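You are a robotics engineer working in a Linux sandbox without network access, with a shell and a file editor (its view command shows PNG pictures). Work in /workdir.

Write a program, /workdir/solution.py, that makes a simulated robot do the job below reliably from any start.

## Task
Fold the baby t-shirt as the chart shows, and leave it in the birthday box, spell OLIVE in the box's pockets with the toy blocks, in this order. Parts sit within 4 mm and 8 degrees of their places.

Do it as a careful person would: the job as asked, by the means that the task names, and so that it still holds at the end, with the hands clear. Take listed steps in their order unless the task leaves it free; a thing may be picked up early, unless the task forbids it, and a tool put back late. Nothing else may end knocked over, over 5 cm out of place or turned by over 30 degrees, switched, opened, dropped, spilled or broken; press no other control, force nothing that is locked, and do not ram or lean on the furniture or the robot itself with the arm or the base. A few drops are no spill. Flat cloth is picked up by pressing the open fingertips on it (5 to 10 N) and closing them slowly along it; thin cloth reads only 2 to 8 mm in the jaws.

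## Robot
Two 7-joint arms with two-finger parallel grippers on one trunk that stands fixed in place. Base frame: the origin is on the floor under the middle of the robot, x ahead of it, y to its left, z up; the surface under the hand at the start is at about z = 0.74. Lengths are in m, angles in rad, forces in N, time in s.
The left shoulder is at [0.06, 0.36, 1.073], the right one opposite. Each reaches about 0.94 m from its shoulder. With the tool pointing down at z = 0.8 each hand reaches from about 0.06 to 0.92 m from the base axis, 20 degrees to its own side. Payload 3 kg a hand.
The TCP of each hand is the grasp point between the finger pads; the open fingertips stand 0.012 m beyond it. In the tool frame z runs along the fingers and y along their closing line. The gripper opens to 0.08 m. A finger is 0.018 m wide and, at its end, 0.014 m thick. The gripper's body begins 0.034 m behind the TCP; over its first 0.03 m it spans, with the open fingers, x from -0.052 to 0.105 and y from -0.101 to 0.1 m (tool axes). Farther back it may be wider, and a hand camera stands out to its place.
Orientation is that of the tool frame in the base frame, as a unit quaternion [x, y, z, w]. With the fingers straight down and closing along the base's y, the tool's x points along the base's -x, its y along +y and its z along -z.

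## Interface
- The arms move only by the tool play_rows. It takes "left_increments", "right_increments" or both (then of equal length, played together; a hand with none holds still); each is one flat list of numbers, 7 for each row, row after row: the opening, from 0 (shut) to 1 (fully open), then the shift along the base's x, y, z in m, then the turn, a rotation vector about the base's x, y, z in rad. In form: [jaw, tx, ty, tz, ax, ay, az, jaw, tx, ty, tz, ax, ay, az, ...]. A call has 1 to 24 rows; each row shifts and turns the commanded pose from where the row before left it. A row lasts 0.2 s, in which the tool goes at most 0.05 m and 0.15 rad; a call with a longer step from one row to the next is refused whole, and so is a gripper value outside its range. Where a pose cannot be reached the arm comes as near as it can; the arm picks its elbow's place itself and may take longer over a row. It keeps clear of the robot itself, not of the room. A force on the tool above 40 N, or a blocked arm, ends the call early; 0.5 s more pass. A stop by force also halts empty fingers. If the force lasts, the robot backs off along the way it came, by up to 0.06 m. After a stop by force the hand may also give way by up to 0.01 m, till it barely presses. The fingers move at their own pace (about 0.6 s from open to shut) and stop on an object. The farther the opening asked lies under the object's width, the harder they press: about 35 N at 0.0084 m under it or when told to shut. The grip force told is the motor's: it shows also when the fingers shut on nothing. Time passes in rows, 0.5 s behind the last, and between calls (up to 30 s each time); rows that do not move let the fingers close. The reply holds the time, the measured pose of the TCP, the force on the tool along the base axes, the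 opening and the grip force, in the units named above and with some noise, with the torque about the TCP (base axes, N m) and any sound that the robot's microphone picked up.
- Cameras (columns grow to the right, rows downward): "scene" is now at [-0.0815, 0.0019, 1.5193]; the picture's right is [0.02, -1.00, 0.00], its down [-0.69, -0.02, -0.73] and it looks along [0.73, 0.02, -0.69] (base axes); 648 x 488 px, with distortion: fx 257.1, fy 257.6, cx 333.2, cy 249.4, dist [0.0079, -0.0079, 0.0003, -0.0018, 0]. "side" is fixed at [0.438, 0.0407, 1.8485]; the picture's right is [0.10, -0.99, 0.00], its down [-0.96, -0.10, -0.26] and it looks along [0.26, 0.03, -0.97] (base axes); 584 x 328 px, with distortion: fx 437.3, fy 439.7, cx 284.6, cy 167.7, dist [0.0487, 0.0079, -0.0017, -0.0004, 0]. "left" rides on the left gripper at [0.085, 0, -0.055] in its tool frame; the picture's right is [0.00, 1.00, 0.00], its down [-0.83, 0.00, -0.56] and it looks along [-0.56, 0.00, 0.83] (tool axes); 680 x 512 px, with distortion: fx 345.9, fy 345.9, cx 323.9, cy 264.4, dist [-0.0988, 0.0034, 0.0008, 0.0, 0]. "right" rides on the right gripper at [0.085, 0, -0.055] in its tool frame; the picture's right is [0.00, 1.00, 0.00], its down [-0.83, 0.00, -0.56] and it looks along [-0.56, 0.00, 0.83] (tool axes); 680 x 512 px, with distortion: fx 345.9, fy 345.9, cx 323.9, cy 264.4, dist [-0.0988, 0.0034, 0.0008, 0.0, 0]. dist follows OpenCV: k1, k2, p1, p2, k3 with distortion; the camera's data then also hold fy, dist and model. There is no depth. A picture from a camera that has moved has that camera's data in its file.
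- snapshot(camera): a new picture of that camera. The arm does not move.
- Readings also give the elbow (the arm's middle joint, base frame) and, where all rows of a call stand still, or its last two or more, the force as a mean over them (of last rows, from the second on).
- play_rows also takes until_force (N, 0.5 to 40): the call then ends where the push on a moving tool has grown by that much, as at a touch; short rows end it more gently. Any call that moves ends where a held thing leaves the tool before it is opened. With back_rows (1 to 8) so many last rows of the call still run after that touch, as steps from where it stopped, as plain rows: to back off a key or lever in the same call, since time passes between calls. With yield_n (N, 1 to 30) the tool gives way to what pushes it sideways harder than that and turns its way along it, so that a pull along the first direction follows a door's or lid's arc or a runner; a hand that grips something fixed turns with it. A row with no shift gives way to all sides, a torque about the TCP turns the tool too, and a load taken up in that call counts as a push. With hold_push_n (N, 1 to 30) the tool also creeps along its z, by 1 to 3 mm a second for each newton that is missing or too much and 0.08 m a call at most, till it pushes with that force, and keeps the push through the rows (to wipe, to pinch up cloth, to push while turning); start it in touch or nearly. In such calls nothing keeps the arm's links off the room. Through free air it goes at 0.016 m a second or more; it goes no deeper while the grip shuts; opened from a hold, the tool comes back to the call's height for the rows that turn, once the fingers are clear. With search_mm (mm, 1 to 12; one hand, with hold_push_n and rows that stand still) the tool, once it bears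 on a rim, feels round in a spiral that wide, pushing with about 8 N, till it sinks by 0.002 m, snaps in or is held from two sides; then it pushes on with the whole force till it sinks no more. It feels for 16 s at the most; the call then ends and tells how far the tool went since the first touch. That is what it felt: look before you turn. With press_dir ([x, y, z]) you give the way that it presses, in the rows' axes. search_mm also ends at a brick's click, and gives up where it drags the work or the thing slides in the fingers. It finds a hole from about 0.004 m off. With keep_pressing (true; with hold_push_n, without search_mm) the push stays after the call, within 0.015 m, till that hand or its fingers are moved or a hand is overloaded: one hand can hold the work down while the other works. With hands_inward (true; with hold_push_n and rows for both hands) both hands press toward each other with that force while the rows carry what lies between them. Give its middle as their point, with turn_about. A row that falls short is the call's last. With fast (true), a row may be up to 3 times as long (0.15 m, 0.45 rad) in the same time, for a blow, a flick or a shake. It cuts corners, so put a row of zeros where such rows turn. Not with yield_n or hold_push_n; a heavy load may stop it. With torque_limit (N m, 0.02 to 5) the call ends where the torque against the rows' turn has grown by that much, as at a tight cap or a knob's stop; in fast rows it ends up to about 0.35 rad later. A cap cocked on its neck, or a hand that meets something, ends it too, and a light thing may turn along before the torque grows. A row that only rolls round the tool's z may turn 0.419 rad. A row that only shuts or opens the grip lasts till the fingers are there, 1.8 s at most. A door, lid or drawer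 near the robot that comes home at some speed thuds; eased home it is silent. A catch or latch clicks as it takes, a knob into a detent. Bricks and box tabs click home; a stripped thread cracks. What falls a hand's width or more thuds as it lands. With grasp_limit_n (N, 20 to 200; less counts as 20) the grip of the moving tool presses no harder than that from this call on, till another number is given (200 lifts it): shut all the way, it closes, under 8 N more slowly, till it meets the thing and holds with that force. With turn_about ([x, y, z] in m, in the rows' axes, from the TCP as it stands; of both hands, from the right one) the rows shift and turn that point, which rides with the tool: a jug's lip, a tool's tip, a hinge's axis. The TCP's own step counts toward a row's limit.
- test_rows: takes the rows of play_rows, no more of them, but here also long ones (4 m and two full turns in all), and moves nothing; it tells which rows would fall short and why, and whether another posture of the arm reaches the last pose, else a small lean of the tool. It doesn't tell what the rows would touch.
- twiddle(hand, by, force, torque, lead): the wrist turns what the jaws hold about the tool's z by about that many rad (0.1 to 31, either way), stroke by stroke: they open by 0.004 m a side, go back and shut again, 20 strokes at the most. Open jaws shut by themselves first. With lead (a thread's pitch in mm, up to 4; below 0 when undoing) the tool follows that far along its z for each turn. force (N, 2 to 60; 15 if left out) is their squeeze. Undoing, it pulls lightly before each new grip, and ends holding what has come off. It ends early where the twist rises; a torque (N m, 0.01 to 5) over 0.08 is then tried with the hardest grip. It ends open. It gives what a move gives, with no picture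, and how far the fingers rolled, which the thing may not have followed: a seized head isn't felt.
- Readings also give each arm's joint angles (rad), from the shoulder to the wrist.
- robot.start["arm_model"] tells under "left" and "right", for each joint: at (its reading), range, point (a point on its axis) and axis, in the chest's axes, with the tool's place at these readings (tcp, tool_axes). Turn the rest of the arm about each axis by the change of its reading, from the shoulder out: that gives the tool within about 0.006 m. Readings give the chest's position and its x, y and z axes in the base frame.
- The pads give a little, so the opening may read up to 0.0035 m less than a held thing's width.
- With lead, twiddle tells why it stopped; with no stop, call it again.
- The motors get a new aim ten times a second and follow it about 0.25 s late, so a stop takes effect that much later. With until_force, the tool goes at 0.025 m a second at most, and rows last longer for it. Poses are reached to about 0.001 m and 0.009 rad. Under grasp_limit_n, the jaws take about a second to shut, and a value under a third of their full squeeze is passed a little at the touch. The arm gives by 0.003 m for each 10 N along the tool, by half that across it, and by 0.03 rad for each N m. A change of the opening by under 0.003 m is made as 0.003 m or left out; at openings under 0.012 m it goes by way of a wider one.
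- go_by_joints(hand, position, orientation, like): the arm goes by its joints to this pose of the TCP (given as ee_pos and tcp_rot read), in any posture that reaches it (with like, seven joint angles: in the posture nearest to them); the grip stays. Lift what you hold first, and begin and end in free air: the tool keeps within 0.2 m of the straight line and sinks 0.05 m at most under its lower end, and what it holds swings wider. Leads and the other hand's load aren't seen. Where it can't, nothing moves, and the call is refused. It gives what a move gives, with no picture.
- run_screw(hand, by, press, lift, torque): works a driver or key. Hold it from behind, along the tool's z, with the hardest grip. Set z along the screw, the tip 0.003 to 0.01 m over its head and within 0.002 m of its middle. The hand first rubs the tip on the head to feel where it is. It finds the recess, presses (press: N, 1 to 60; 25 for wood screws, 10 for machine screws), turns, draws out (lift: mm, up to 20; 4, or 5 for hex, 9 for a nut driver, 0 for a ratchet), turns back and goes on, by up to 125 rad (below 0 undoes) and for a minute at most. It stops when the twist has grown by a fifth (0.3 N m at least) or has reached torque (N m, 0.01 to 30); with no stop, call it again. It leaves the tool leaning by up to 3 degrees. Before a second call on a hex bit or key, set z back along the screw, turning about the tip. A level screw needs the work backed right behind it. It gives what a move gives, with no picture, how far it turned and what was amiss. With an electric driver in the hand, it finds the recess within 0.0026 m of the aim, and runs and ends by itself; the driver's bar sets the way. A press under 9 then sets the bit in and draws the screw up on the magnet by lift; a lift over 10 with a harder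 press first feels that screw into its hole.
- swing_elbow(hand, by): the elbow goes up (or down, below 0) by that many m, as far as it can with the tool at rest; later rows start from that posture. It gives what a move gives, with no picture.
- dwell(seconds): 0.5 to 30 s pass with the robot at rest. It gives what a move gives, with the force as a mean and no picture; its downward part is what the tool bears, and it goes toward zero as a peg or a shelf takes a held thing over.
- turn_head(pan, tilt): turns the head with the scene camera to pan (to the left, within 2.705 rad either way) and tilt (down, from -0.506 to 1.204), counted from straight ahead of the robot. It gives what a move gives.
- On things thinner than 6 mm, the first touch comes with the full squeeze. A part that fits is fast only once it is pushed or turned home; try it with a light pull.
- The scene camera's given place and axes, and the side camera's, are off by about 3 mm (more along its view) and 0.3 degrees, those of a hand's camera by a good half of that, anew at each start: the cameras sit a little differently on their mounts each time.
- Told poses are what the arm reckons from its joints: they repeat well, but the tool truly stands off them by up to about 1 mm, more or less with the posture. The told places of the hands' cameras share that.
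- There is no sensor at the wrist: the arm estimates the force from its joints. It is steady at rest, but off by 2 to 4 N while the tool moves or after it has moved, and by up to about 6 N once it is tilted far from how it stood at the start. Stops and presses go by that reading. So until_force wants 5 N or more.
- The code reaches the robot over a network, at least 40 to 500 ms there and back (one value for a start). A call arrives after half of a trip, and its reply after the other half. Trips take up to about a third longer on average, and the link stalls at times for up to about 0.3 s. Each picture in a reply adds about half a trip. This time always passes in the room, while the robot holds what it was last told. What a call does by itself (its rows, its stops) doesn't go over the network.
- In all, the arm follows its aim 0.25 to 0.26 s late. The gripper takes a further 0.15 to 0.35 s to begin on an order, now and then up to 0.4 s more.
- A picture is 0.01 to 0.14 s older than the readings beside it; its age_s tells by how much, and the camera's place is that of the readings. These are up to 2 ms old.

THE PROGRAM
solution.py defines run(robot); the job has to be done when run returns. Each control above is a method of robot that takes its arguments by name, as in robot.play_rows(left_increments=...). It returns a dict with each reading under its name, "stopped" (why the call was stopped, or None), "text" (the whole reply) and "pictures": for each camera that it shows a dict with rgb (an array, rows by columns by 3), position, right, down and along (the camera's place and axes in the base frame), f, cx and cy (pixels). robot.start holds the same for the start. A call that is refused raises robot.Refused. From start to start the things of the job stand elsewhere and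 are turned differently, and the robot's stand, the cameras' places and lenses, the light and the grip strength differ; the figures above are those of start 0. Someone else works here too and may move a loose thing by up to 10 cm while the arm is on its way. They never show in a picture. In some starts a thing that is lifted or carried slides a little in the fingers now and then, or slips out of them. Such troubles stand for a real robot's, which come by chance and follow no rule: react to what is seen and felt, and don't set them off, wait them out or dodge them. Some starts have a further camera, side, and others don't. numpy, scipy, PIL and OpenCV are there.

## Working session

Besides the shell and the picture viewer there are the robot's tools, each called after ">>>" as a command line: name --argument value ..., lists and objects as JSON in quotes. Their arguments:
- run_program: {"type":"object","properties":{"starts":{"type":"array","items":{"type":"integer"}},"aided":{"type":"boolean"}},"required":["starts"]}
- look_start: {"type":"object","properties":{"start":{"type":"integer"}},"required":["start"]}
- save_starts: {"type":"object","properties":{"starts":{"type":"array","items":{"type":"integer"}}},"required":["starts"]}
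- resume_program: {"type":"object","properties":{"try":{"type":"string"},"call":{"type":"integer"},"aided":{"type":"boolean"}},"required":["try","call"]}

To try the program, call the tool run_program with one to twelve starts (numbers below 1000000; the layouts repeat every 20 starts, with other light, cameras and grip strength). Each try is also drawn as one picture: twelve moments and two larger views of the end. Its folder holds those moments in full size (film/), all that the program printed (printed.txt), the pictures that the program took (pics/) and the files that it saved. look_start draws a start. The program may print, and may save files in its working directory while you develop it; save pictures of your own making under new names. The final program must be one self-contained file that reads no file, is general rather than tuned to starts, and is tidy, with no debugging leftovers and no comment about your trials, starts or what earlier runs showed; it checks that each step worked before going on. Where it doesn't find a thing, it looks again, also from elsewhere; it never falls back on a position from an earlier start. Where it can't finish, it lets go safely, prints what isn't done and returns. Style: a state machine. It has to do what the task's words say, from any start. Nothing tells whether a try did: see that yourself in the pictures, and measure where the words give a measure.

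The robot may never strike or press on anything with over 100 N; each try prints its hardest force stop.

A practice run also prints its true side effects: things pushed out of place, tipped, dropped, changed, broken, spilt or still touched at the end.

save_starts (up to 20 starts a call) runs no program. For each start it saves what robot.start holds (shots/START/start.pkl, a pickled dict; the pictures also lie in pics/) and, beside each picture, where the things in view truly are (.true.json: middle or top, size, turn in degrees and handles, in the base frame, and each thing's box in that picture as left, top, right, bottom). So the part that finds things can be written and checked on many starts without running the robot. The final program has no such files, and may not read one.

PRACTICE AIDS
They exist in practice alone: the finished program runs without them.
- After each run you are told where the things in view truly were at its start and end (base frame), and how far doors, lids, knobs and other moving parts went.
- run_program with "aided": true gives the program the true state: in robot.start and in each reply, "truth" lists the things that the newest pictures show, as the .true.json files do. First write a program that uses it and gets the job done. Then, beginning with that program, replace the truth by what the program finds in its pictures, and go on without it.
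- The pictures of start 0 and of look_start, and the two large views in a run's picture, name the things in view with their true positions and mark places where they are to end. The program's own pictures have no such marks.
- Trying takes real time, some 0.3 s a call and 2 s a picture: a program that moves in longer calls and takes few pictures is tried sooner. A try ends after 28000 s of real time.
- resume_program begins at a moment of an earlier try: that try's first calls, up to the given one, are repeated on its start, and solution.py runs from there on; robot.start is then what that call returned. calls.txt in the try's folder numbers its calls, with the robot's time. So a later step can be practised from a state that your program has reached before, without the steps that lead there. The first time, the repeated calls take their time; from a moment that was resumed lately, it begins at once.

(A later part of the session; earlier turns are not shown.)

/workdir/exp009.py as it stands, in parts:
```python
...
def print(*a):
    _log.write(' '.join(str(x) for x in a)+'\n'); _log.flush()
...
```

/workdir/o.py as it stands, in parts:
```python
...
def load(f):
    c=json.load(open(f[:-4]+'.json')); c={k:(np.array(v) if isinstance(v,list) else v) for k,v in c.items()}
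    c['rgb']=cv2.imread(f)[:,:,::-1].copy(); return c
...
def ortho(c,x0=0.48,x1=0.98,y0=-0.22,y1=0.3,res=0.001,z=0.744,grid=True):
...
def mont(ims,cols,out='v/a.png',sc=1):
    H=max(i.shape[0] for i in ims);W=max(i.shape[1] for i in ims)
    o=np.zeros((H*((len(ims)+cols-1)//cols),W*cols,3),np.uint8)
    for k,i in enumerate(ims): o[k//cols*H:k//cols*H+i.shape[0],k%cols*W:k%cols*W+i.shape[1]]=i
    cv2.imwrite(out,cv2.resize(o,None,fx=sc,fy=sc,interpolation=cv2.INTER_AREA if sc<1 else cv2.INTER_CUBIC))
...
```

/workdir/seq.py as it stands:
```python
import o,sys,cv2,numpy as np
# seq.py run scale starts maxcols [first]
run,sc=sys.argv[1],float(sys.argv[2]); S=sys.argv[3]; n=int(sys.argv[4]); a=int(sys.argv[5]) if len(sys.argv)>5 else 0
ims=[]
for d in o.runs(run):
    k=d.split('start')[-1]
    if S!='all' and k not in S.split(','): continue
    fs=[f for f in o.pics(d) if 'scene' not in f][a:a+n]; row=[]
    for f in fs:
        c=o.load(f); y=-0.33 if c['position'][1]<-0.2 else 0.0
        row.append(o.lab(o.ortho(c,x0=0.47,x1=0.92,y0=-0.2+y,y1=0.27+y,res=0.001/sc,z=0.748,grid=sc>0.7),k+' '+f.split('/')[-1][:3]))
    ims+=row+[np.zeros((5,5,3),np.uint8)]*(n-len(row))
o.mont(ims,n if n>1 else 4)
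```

View /workdir/v/a.png

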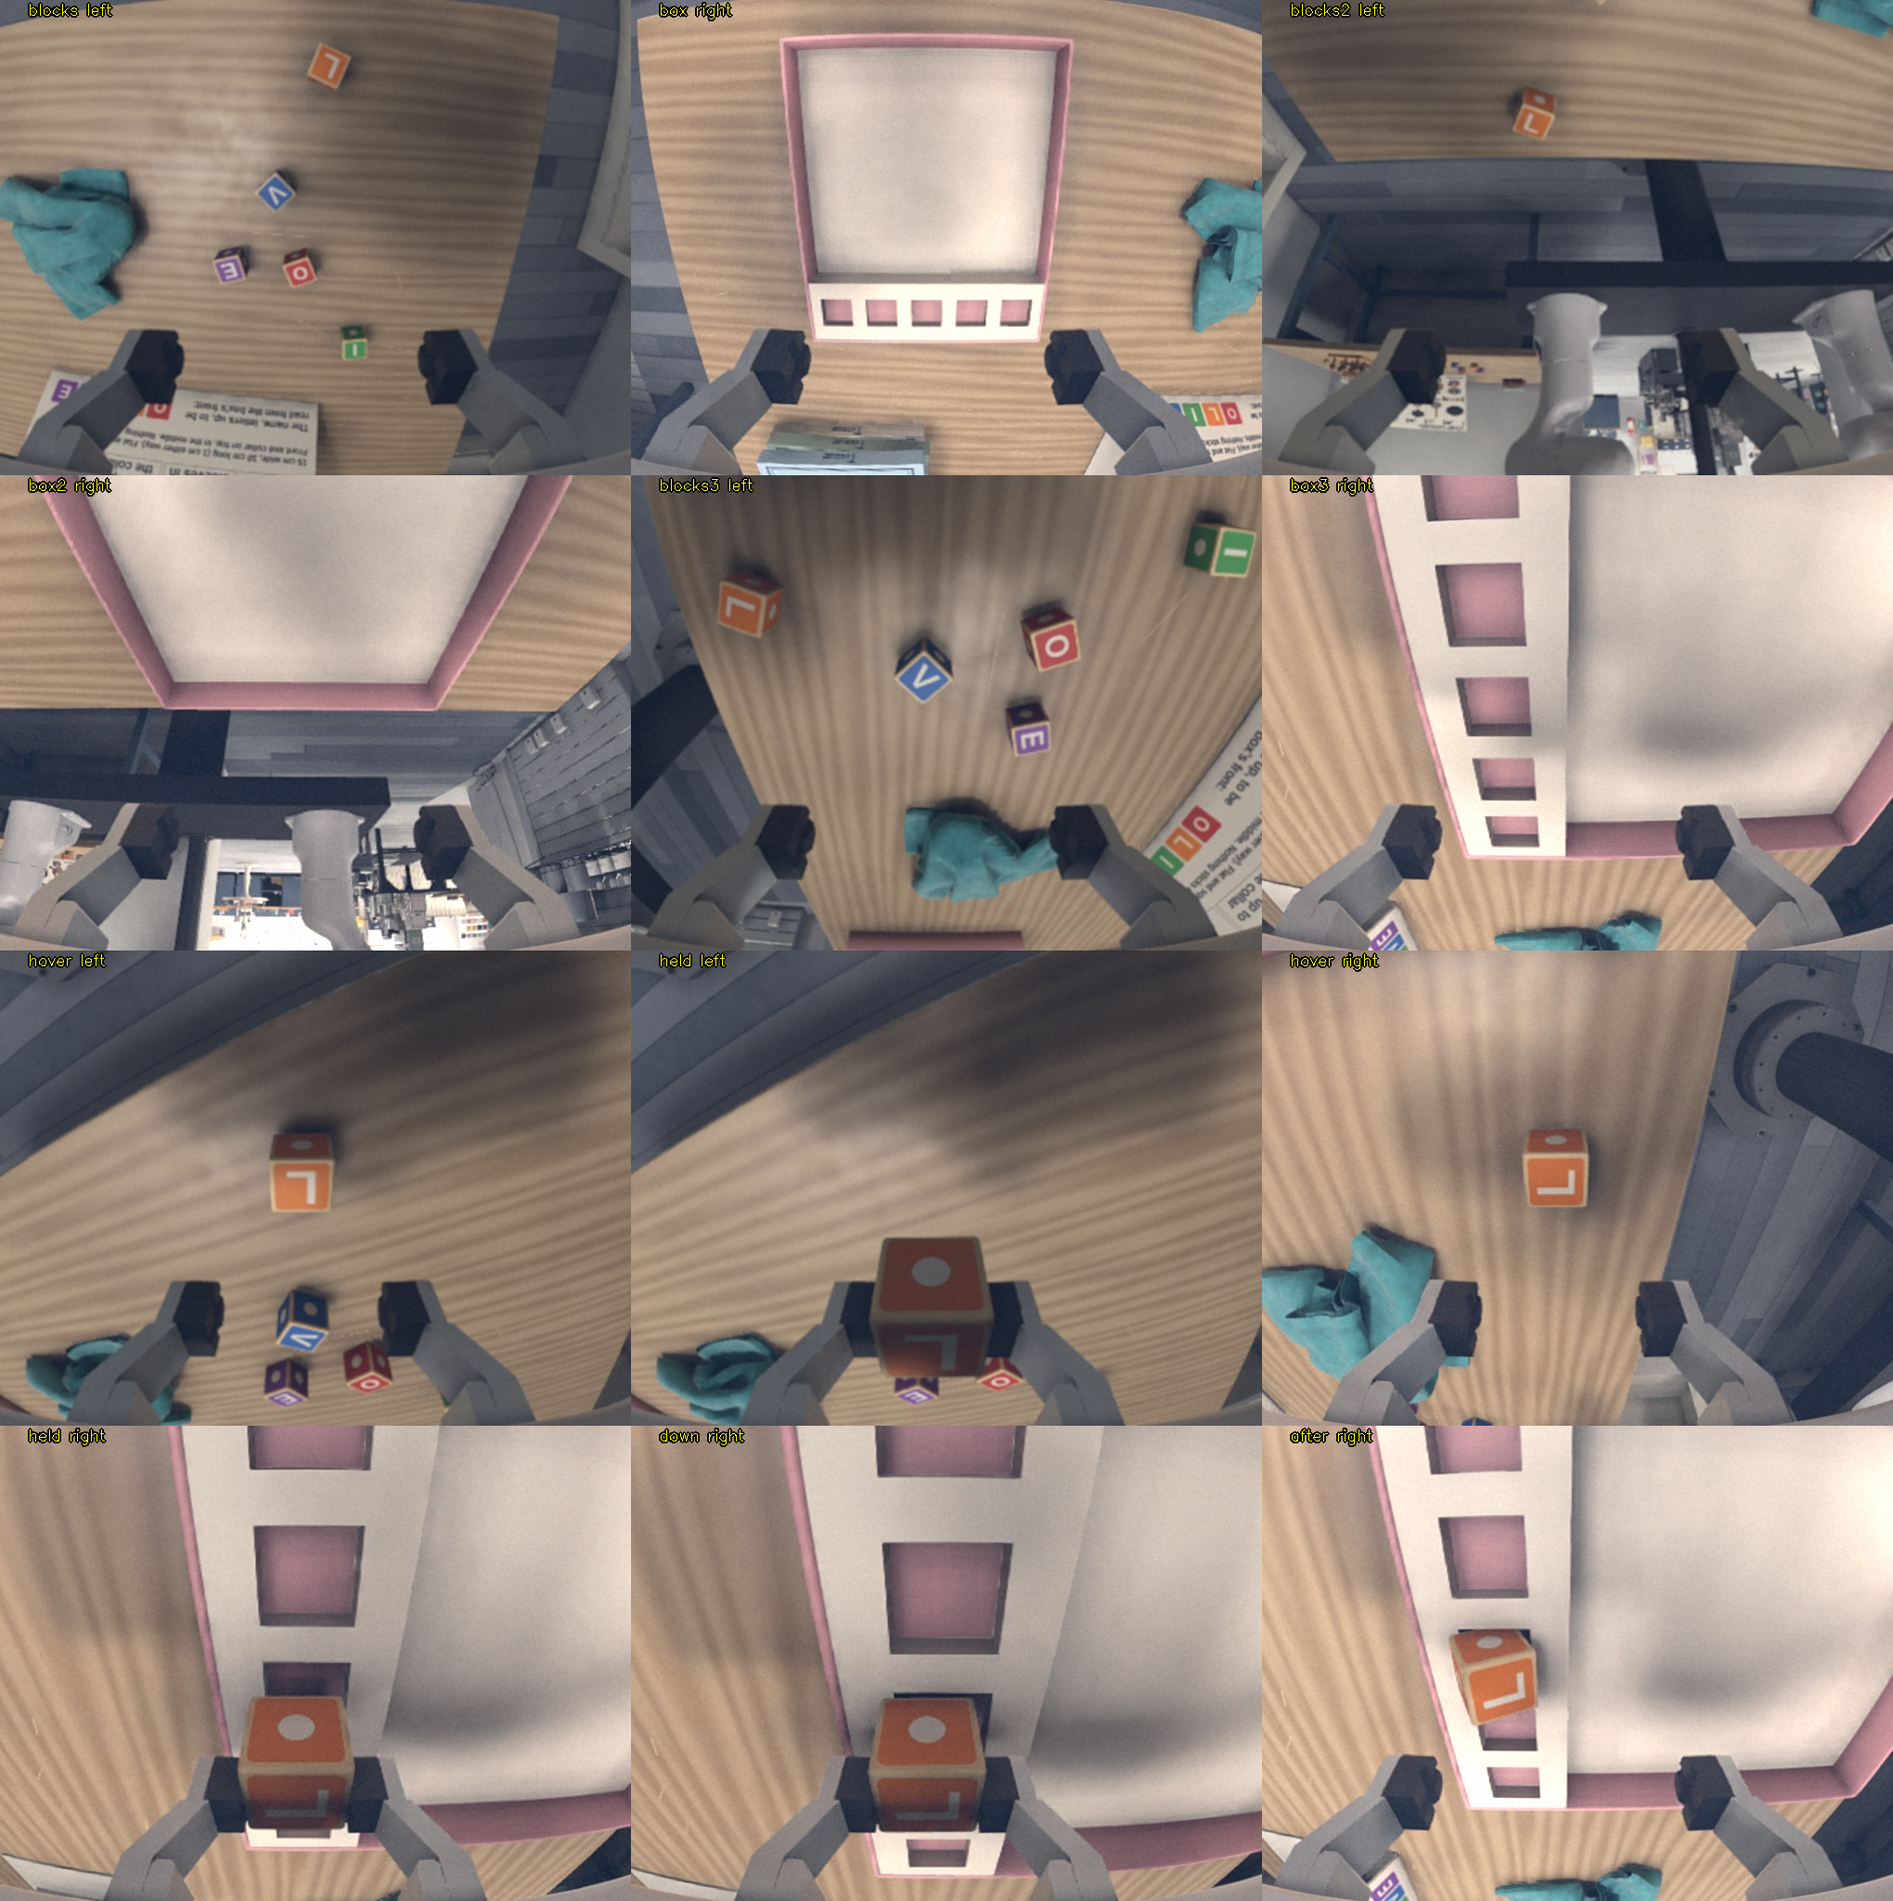

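```bash
cd /workdir; cat > t4.py <<'E'
import pickle,cv2,numpy as np,o
ims=[]
for k in (12,6):
  T=pickle.load(open(f'runs/010_start{k}/shots.pkl','rb'))
  for t in T:
    if t['cam']=='right' and t['tag'] in('box','box3','held','down'):
        c={k:(np.array(v) if isinstance(v,list) else v) for k,v in t['pic'].items()}
        im=o.ortho(c,x0=0.79,x1=0.89,y0=-0.44,y1=-0.16,res=0.0003,z=0.774,grid=False)
        for x in np.arange(0.80,0.89,0.01): cv2.line(im,(0,int((0.89-x)/0.0003)),(12,int((0.89-x)/0.0003)),(0,0,255)); cv2.putText(im,f'{x:.2f}',(14,int((0.89-x)/0.0003)+4),0,0.4,(0,0,255))
        for y in np.arange(-0.43,-0.16,0.01): cv2.line(im,(int((-0.16-y)/0.0003),320),(int((-0.16-y)/0.0003),333),(0,0,255))
        for j in range(-2,3):
            a=((-0.16-(-0.3+0.048*j))/0.0003,(0.89-0.841)/0.0003); h=0.018/0.0003
            cv2.rectangle(im,(int(a[0]-h),int(a[1]-h)),(int(a[0]+h),int(a[1]+h)),(0,255,0))
        ims.append(o.lab(im,t['tag']))
o.mont(ims,2)
E
python3 t4.py; cat runs/010_start12/printed.txt | head -30; python3 -c "
import json,glob
for f in glob.glob('/workdir/shots/0/pics/*.true.json'): print(f); print(open(f).read()[:1500])
" | head -60
```

```text
/workdir/shots/0/pics/000_side.true.json
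{"time_s": 0.0, "things": [{"name": "birthday box", "top": [0.69, -0.3, 0.744], "size": [0.252, 0.232], "yaw": -90.0}, {"name": "baby t-shirt", "centre": [0.769, 0.098, 0.761], "corners": [[0.731, -0.011, 0.754], [0.893, 0.062, 0.744], [0.768, 0.18, 0.767], [0.69, 0.168, 0.75]], "top_z": 0.802, "own_corners": [[0.739, 0.003, 0.742], [0.78, 0.033, 0.762], [0.884, 0.055, 0.743], [0.702, 0.172, 0.741]], "lies_open": 0.27, "neck": [0.86, 0.1, 0.748], "box": [242, 110, 311, 186]}, {"name": "red toy block", "centre": [0.803, 0.412, 0.756], "size": [0.032, 0.032, 0.032], "yaw": -82.0, "tilt": 0, "foot_top_z": [0.74, 0.772], "box": [152, 121, 166, 137]}, {"name": "orange toy block", "centre": [0.664, 0.36, 0.756], "size": [0.032, 0.032, 0.032], "yaw": -122.0, "tilt": 0, "foot_top_z": [0.74, 0.772], "box": [159, 173, 180, 191]}, {"name": "green toy block", "centre": [0.767, 0.355, 0.756], "size": [0.032, 0.032, 0.032], "yaw": -94.0, "tilt": 0, "foot_top_z": [0.74, 0.772], "box": [170, 136, 187, 152]}, {"name": "blue toy block", "centre": [0.732, 0.478, 0.756], "size": [0.032, 0.032, 0.032], "yaw": -71.0, "tilt": 0, "foot_top_z": [0.74, 0.772], "box": [120, 144, 138, 161]}, {"name": "purple toy block", "centre": [0.638, 0.447, 0.756], "size": [0.032, 0.032, 0.032], "yaw": -115.0, "tilt": 0, "foot_top_z": [0.74, 0.772], "box": [124, 179, 144, 198]}, {"name": "birthday box", "centre": [0.725, -0.3, 0.757], "size": [0.26, 0.31, 0.035], "yaw": -90.0, "tilt": 0, "foot_top_z": [0.74, 0.775],
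/workdir/shots/0/pics/000_scene.true.json
{"time_s": 0.0, "things": [{"name": "birthday box", "top": [0.69, -0.3, 0.744], "size": [0.252, 0.232], "yaw": -90.0}, {"name": "baby t-shirt", "centre": [0.769, 0.098, 0.761], "corners": [[0.731, -0.011, 0.754], [0.893, 0.062, 0.744], [0.768, 0.18, 0.767], [0.69, 0.168, 0.75]], "top_z": 0.802, "own_corners": [[0.739, 0.003, 0.742], [0.78, 0.033, 0.762], [0.884, 0.055, 0.743], [0.702, 0.172, 0.741]], "lies_open": 0.27, "neck": [0.86, 0.1, 0.748], "box": [297, 225, 342, 256]}, {"name": "red toy block", "centre": [0.803, 0.412, 0.756], "size": [0.032, 0.032, 0.032], "yaw": -82.0, "tilt": 0, "foot_top_z": [0.74, 0.772], "box": [244, 231, 254, 241]}, {"name": "orange toy block", "centre": [0.664, 0.36, 0.756], "size": [0.032, 0.032, 0.032], "yaw": -122.0, "tilt": 0, "foot_top_z": [0.74, 0.772], "box": [247, 251, 259, 263]}, {"name": "green toy block", "centre": [0.767, 0.355, 0.756], "size": [0.032, 0.032, 0.032], "yaw": -94.0, "tilt": 0, "foot_top_z": [0.74, 0.772], "box": [255, 236, 265, 246]}, {"name": "blue toy block", "centre": [0.732, 0.478, 0.756], "size": [0.032, 0.032, 0.032], "yaw": -71.0, "tilt": 0, "foot_top_z": [0.74, 0.772], "box": [225, 240, 235, 251]}, {"name": "purple toy block", "centre": [0.638, 0.447, 0.756], "size": [0.032, 0.032, 0.032], "yaw": -115.0, "tilt": 0, "foot_top_z": [0.74, 0.772], "box": [224, 255, 237, 267]}, {"name": "birthday box", "centre": [0.725, -0.3, 0.757], "size": [0.26, 0.31, 0.035], "yaw": -90.0, "tilt": 0, "foot_top_z": [0.74, 0.775],
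/workdir/shots/0/pics/000_right.true.json
{"time_s": 0.0, "things": [{"name": "birthday box", "top": [0.69, -0.3, 0.744], "size": [0.252, 0.232], "yaw": -90.0}, {"name": "baby t-shirt", "centre": [0.769, 0.098, 0.761], "corners": [[0.731, -0.011, 0.754], [0.893, 0.062, 0.744], [0.768, 0.18, 0.767], [0.69, 0.168, 0.75]], "top_z": 0.802, "own_corners": [[0.739, 0.003, 0.742], [0.78, 0.033, 0.762], [0.884, 0.055, 0.743], [0.702, 0.172, 0.741]], "lies_open": 0.27, "neck": [0.86, 0.1, 0.748], "box": [359, 176, 545, 334]}, {"name": "red toy block", "centre": [0.803, 0.412, 0.756], "size": [0.032, 0.032, 0.032], "yaw": -82.0, "tilt": 0, "foot_top_z": [0.74, 0.772], "box": [658, 260, 701, 296]}, {"name": "orange toy block", "centre": [0.664, 0.36, 0.756], "size": [0.032, 0.032, 0.032], "yaw": -122.0, "tilt": 0, "foot_top_z": [0.74, 0.772], "box": [675, 146, 727, 199]}, {"name": "green toy block", "centre": [0.767, 0.355, 0.756], "size": [0.032, 0.032, 0.032], "yaw": -94.0, "tilt": 0, "foot_top_z": [0.74, 0.772], "box": [635, 235, 684, 273]}, {"name": "blue toy block", "centre": [0.732, 0.478, 0.756], "size": [0.032, 0.032, 0.032], "yaw": -71.0, "tilt": 0, "foot_top_z": [0.74, 0.772], "box": [717, 211, 755, 252]}, {"name": "purple toy block", "centre": [0.638, 0.447, 0.756], "size": [0.032, 0.032, 0.032], "yaw": -115.0, "tilt": 0, "foot_top_z": [0.74, 0.772], "box": [729, 134, 768, 188]}, {"name": "birthday box", "centre": [0.725, -0.3, 0.757], "size": [0.26, 0.31, 0.035], "yaw": -90.0, "tilt": 0, "foot_top_z": [0.74, 0.775],
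/workdir/shots/0/pics/000_left.true.json
{"time_s": 0.0, "things": [{"name": "birthday box", "top": [0.69, -0.3, 0.744], "size": [0.252, 0.232], "yaw": -90.0}, {"name": "baby t-shirt", "centre": [0.769, 0.098, 0.761], "corners": [[0.731, -0.011, 0.754], [0.893, 0.062, 0.744], [0.768, 0.18, 0.767], [0.69, 0.168, 0.75]], "top_z": 0.802, "own_corners": [[0.739, 0.003, 0.742], [0.78, 0.033, 0.762], [0.884, 0.055, 0.743], [0.702, 0.172, 0.741]], "lies_open": 0.27, "neck": [0.86, 0.1, 0.748], "box": [78, 291, 201, 365]}, {"name": "red toy block", "centre": [0.803, 0.412, 0.756], "size": [0.032, 0.032, 0.032], "yaw": -82.0, "tilt": 0, "foot_top_z": [0.74, 0.772], "box": [339, 339, 362, 368]}, {"name": "orange toy block", "centre": [0.664, 0.36, 0.756], "size": [0.032, 0.032, 0.032], "yaw": -122.0, "tilt": 0, "foot_top_z": [0.74, 0.772], "box": [301, 264, 333, 303]}, {"name": "green toy block", "centre": [0.767, 0.355, 0.756], "size": [0.032, 0.032, 0.032], "yaw": -94.0, "tilt": 0, "foot_top_z": [0.74, 0.772], "box": [303, 324, 326, 353]}, {"name": "blue toy block", "centre": [0.732, 0.478, 0.756], "size": [0.032, 0.032, 0.032], "yaw": -71.0, "tilt": 0, "foot_top_z": [0.74, 0.772], "box": [383, 304, 412, 337]}, {"name": "purple toy block", "centre": [0.638, 0.447, 0.756], "size": [0.032, 0.032, 0.032], "yaw": -115.0, "tilt": 0, "foot_top_z": [0.74, 0.772], "box": [366, 249, 400, 287]}, {"name": "birthday box", "centre": [0.725, -0.3, 0.757], "size": [0.26, 0.31, 0.035], "yaw": -90.0, "tilt": 0, "foot_top_z": [0.74, 0.775], 
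```

View /workdir/v/a.png

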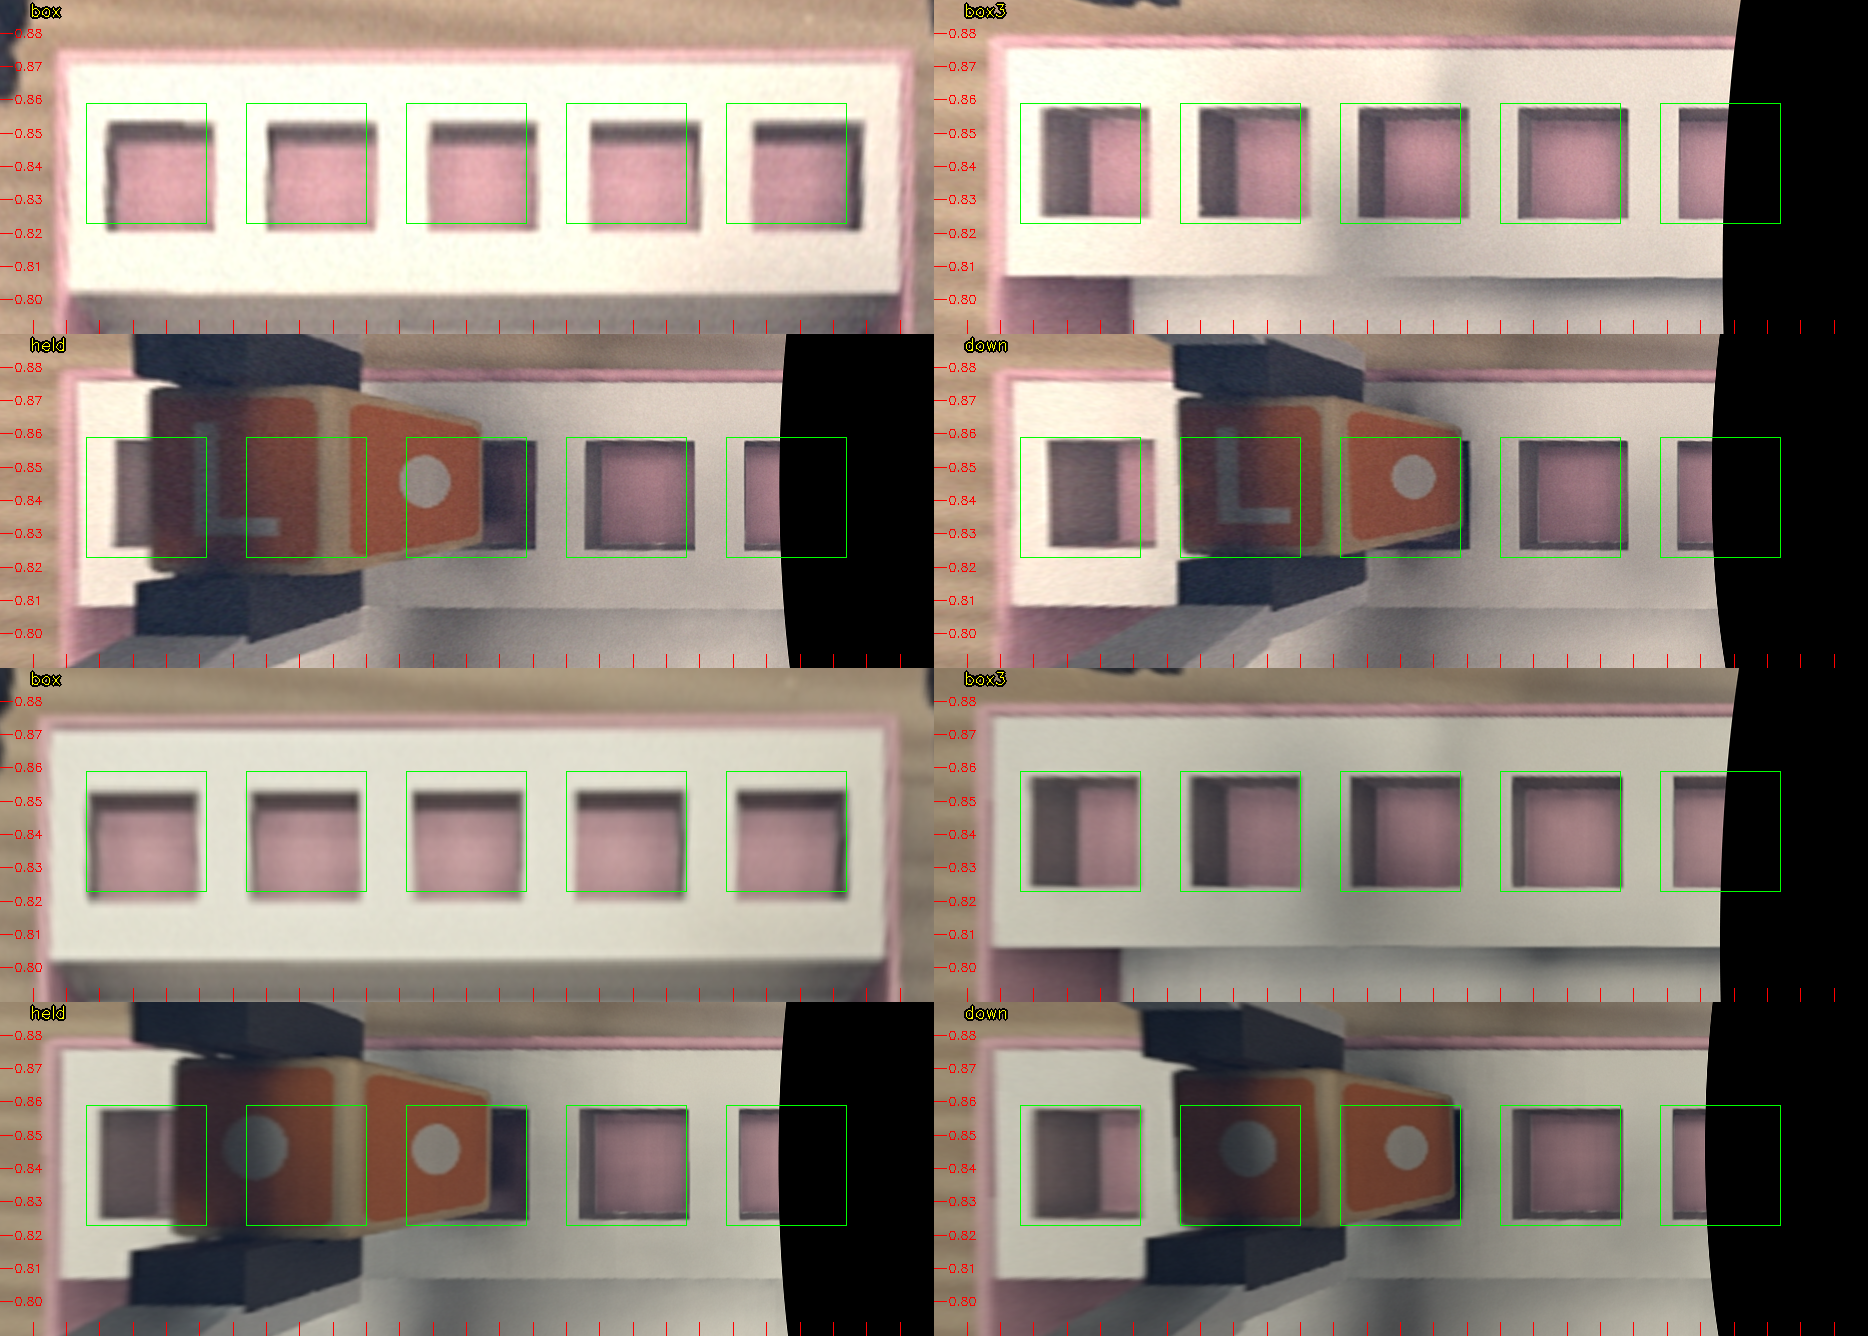

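```bash
cd /workdir; grep -H -i "left the tool" runs/*/log.txt runs/*/printed.txt 2>/dev/null | cut -c1-200; echo; ls runs | cut -d_ -f1 | uniq -c; for f in runs/00[5-9]*/log.txt; do grep -H "STOP" $f | grep -v "left the tool" | cut -c1-160; done | head -30
```

```text
runs/006_start8/log.txt:STOP stopped in row 6 (right hand): the held thing left the tool; the commanded pose is now the
runs/006_start8/log.txt:[up] t=13.7 stop=stopped in row 6 (right hand): the held thing left the tool; the commanded pose is now the measured one l [0.627, 0.175, 0.9606] w 0.0026 F [1.9, -3.1, -1.6] g
runs/010_start6/log.txt:STOP stopped in row 10 (left hand): the held thing left the tool; the commanded pose is now the measured one
runs/010_start6/log.txt:SHORT {'left': (array([ 0.6   , -0.06  ,  0.7645]), array([ 0.601 , -0.0605,  0.829 ]))} ['stopped in row 10 (left hand): the held thing left the tool; the commanded pose is no

      1 002
      1 003
      6 004
      9 005
     12 006
      3 007
     12 008
     12 009
      8 010
runs/007_start1/log.txt:STOP stopped in row 2 (right hand): the force on the tool passed its limit at 40 N (the reading
runs/007_start1/log.txt:STOP stopped in row 2 (right hand): the force on the tool passed its limit at 40 N (the reading
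runs/007_start1/log.txt:STOP stopped in row 4 (right hand): the force on the tool passed its limit at 40 N (the reading
runs/009_start2/log.txt:STOP stopped in row 10 (left hand): the force on the tool passed its limit at 50 N (the readings are from after the
runs/009_start5/log.txt:STOP stopped in row 5 (right hand): the force on the tool passed its limit at 40 N (the readings are from after the
```

```bash
cd /workdir; cat runs/009_start6/calls.txt | head -20; python3 - <<'E'
import pickle
s=pickle.load(open('/workdir/shots/0/start.pkl','rb'))
print(s['text'][:3000])
E
python3 seq.py 008 0.5 all 8
```

```text
1 3.1 s play_rows
2 5.3 s play_rows
3 11.5 s play_rows
4 14.2 s play_rows
5 17.9 s play_rows
6 22.0 s play_rows
7 24.0 s play_rows
8 25.6 s play_rows
9 28.9 s play_rows
10 29.4 s snapshot
11 32.6 s play_rows
12 36.5 s play_rows
13 38.0 s play_rows
14 41.8 s play_rows
15 42.3 s snapshot
16 46.3 s play_rows
17 48.8 s play_rows
18 51.2 s play_rows
19 54.8 s play_rows
20 57.2 s play_rows
time_s: 0.0
left_ee_pos: [0.4617, 0.3702, 1.0743]
left_tcp_rot: [0.0, 1.0, 0.0, 0.0]
left_force: [0.0, 0.0, 0.0]
left_wrist_torque: [0.0, 0.0, 0.0]
left_width: 0.08
left_grip_force: 0.0
left_joint angles: [0.01, -0.449, -0.035, 2.52, -0.017, 1.07, -0.012]
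left_elbow: [-0.003, 0.364, 1.394]
right_ee_pos: [0.6577, -0.0452, 1.0077]
right_tcp_rot: [0.0, 1.0, 0.0, 0.0]
right_force: [0.0, 0.0, 0.0]
right_wrist_torque: [0.0, 0.0, 0.0]
right_width: 0.08
right_grip_force: 0.0
right_joint angles: [0.41, 0.445, 0.089, 1.618, -0.044, 1.082, 0.51]
right_elbow: [0.25, -0.2699, 1.323]
chest position: [-0.0001, 0.0, 1.0729]
chest axes: [[1.0, 0.0, 0.0], [0.0, 1.0, 0.0], [0.0, 0.0, 1.0]]
head pan, tilt: [0.023, 0.757]
```

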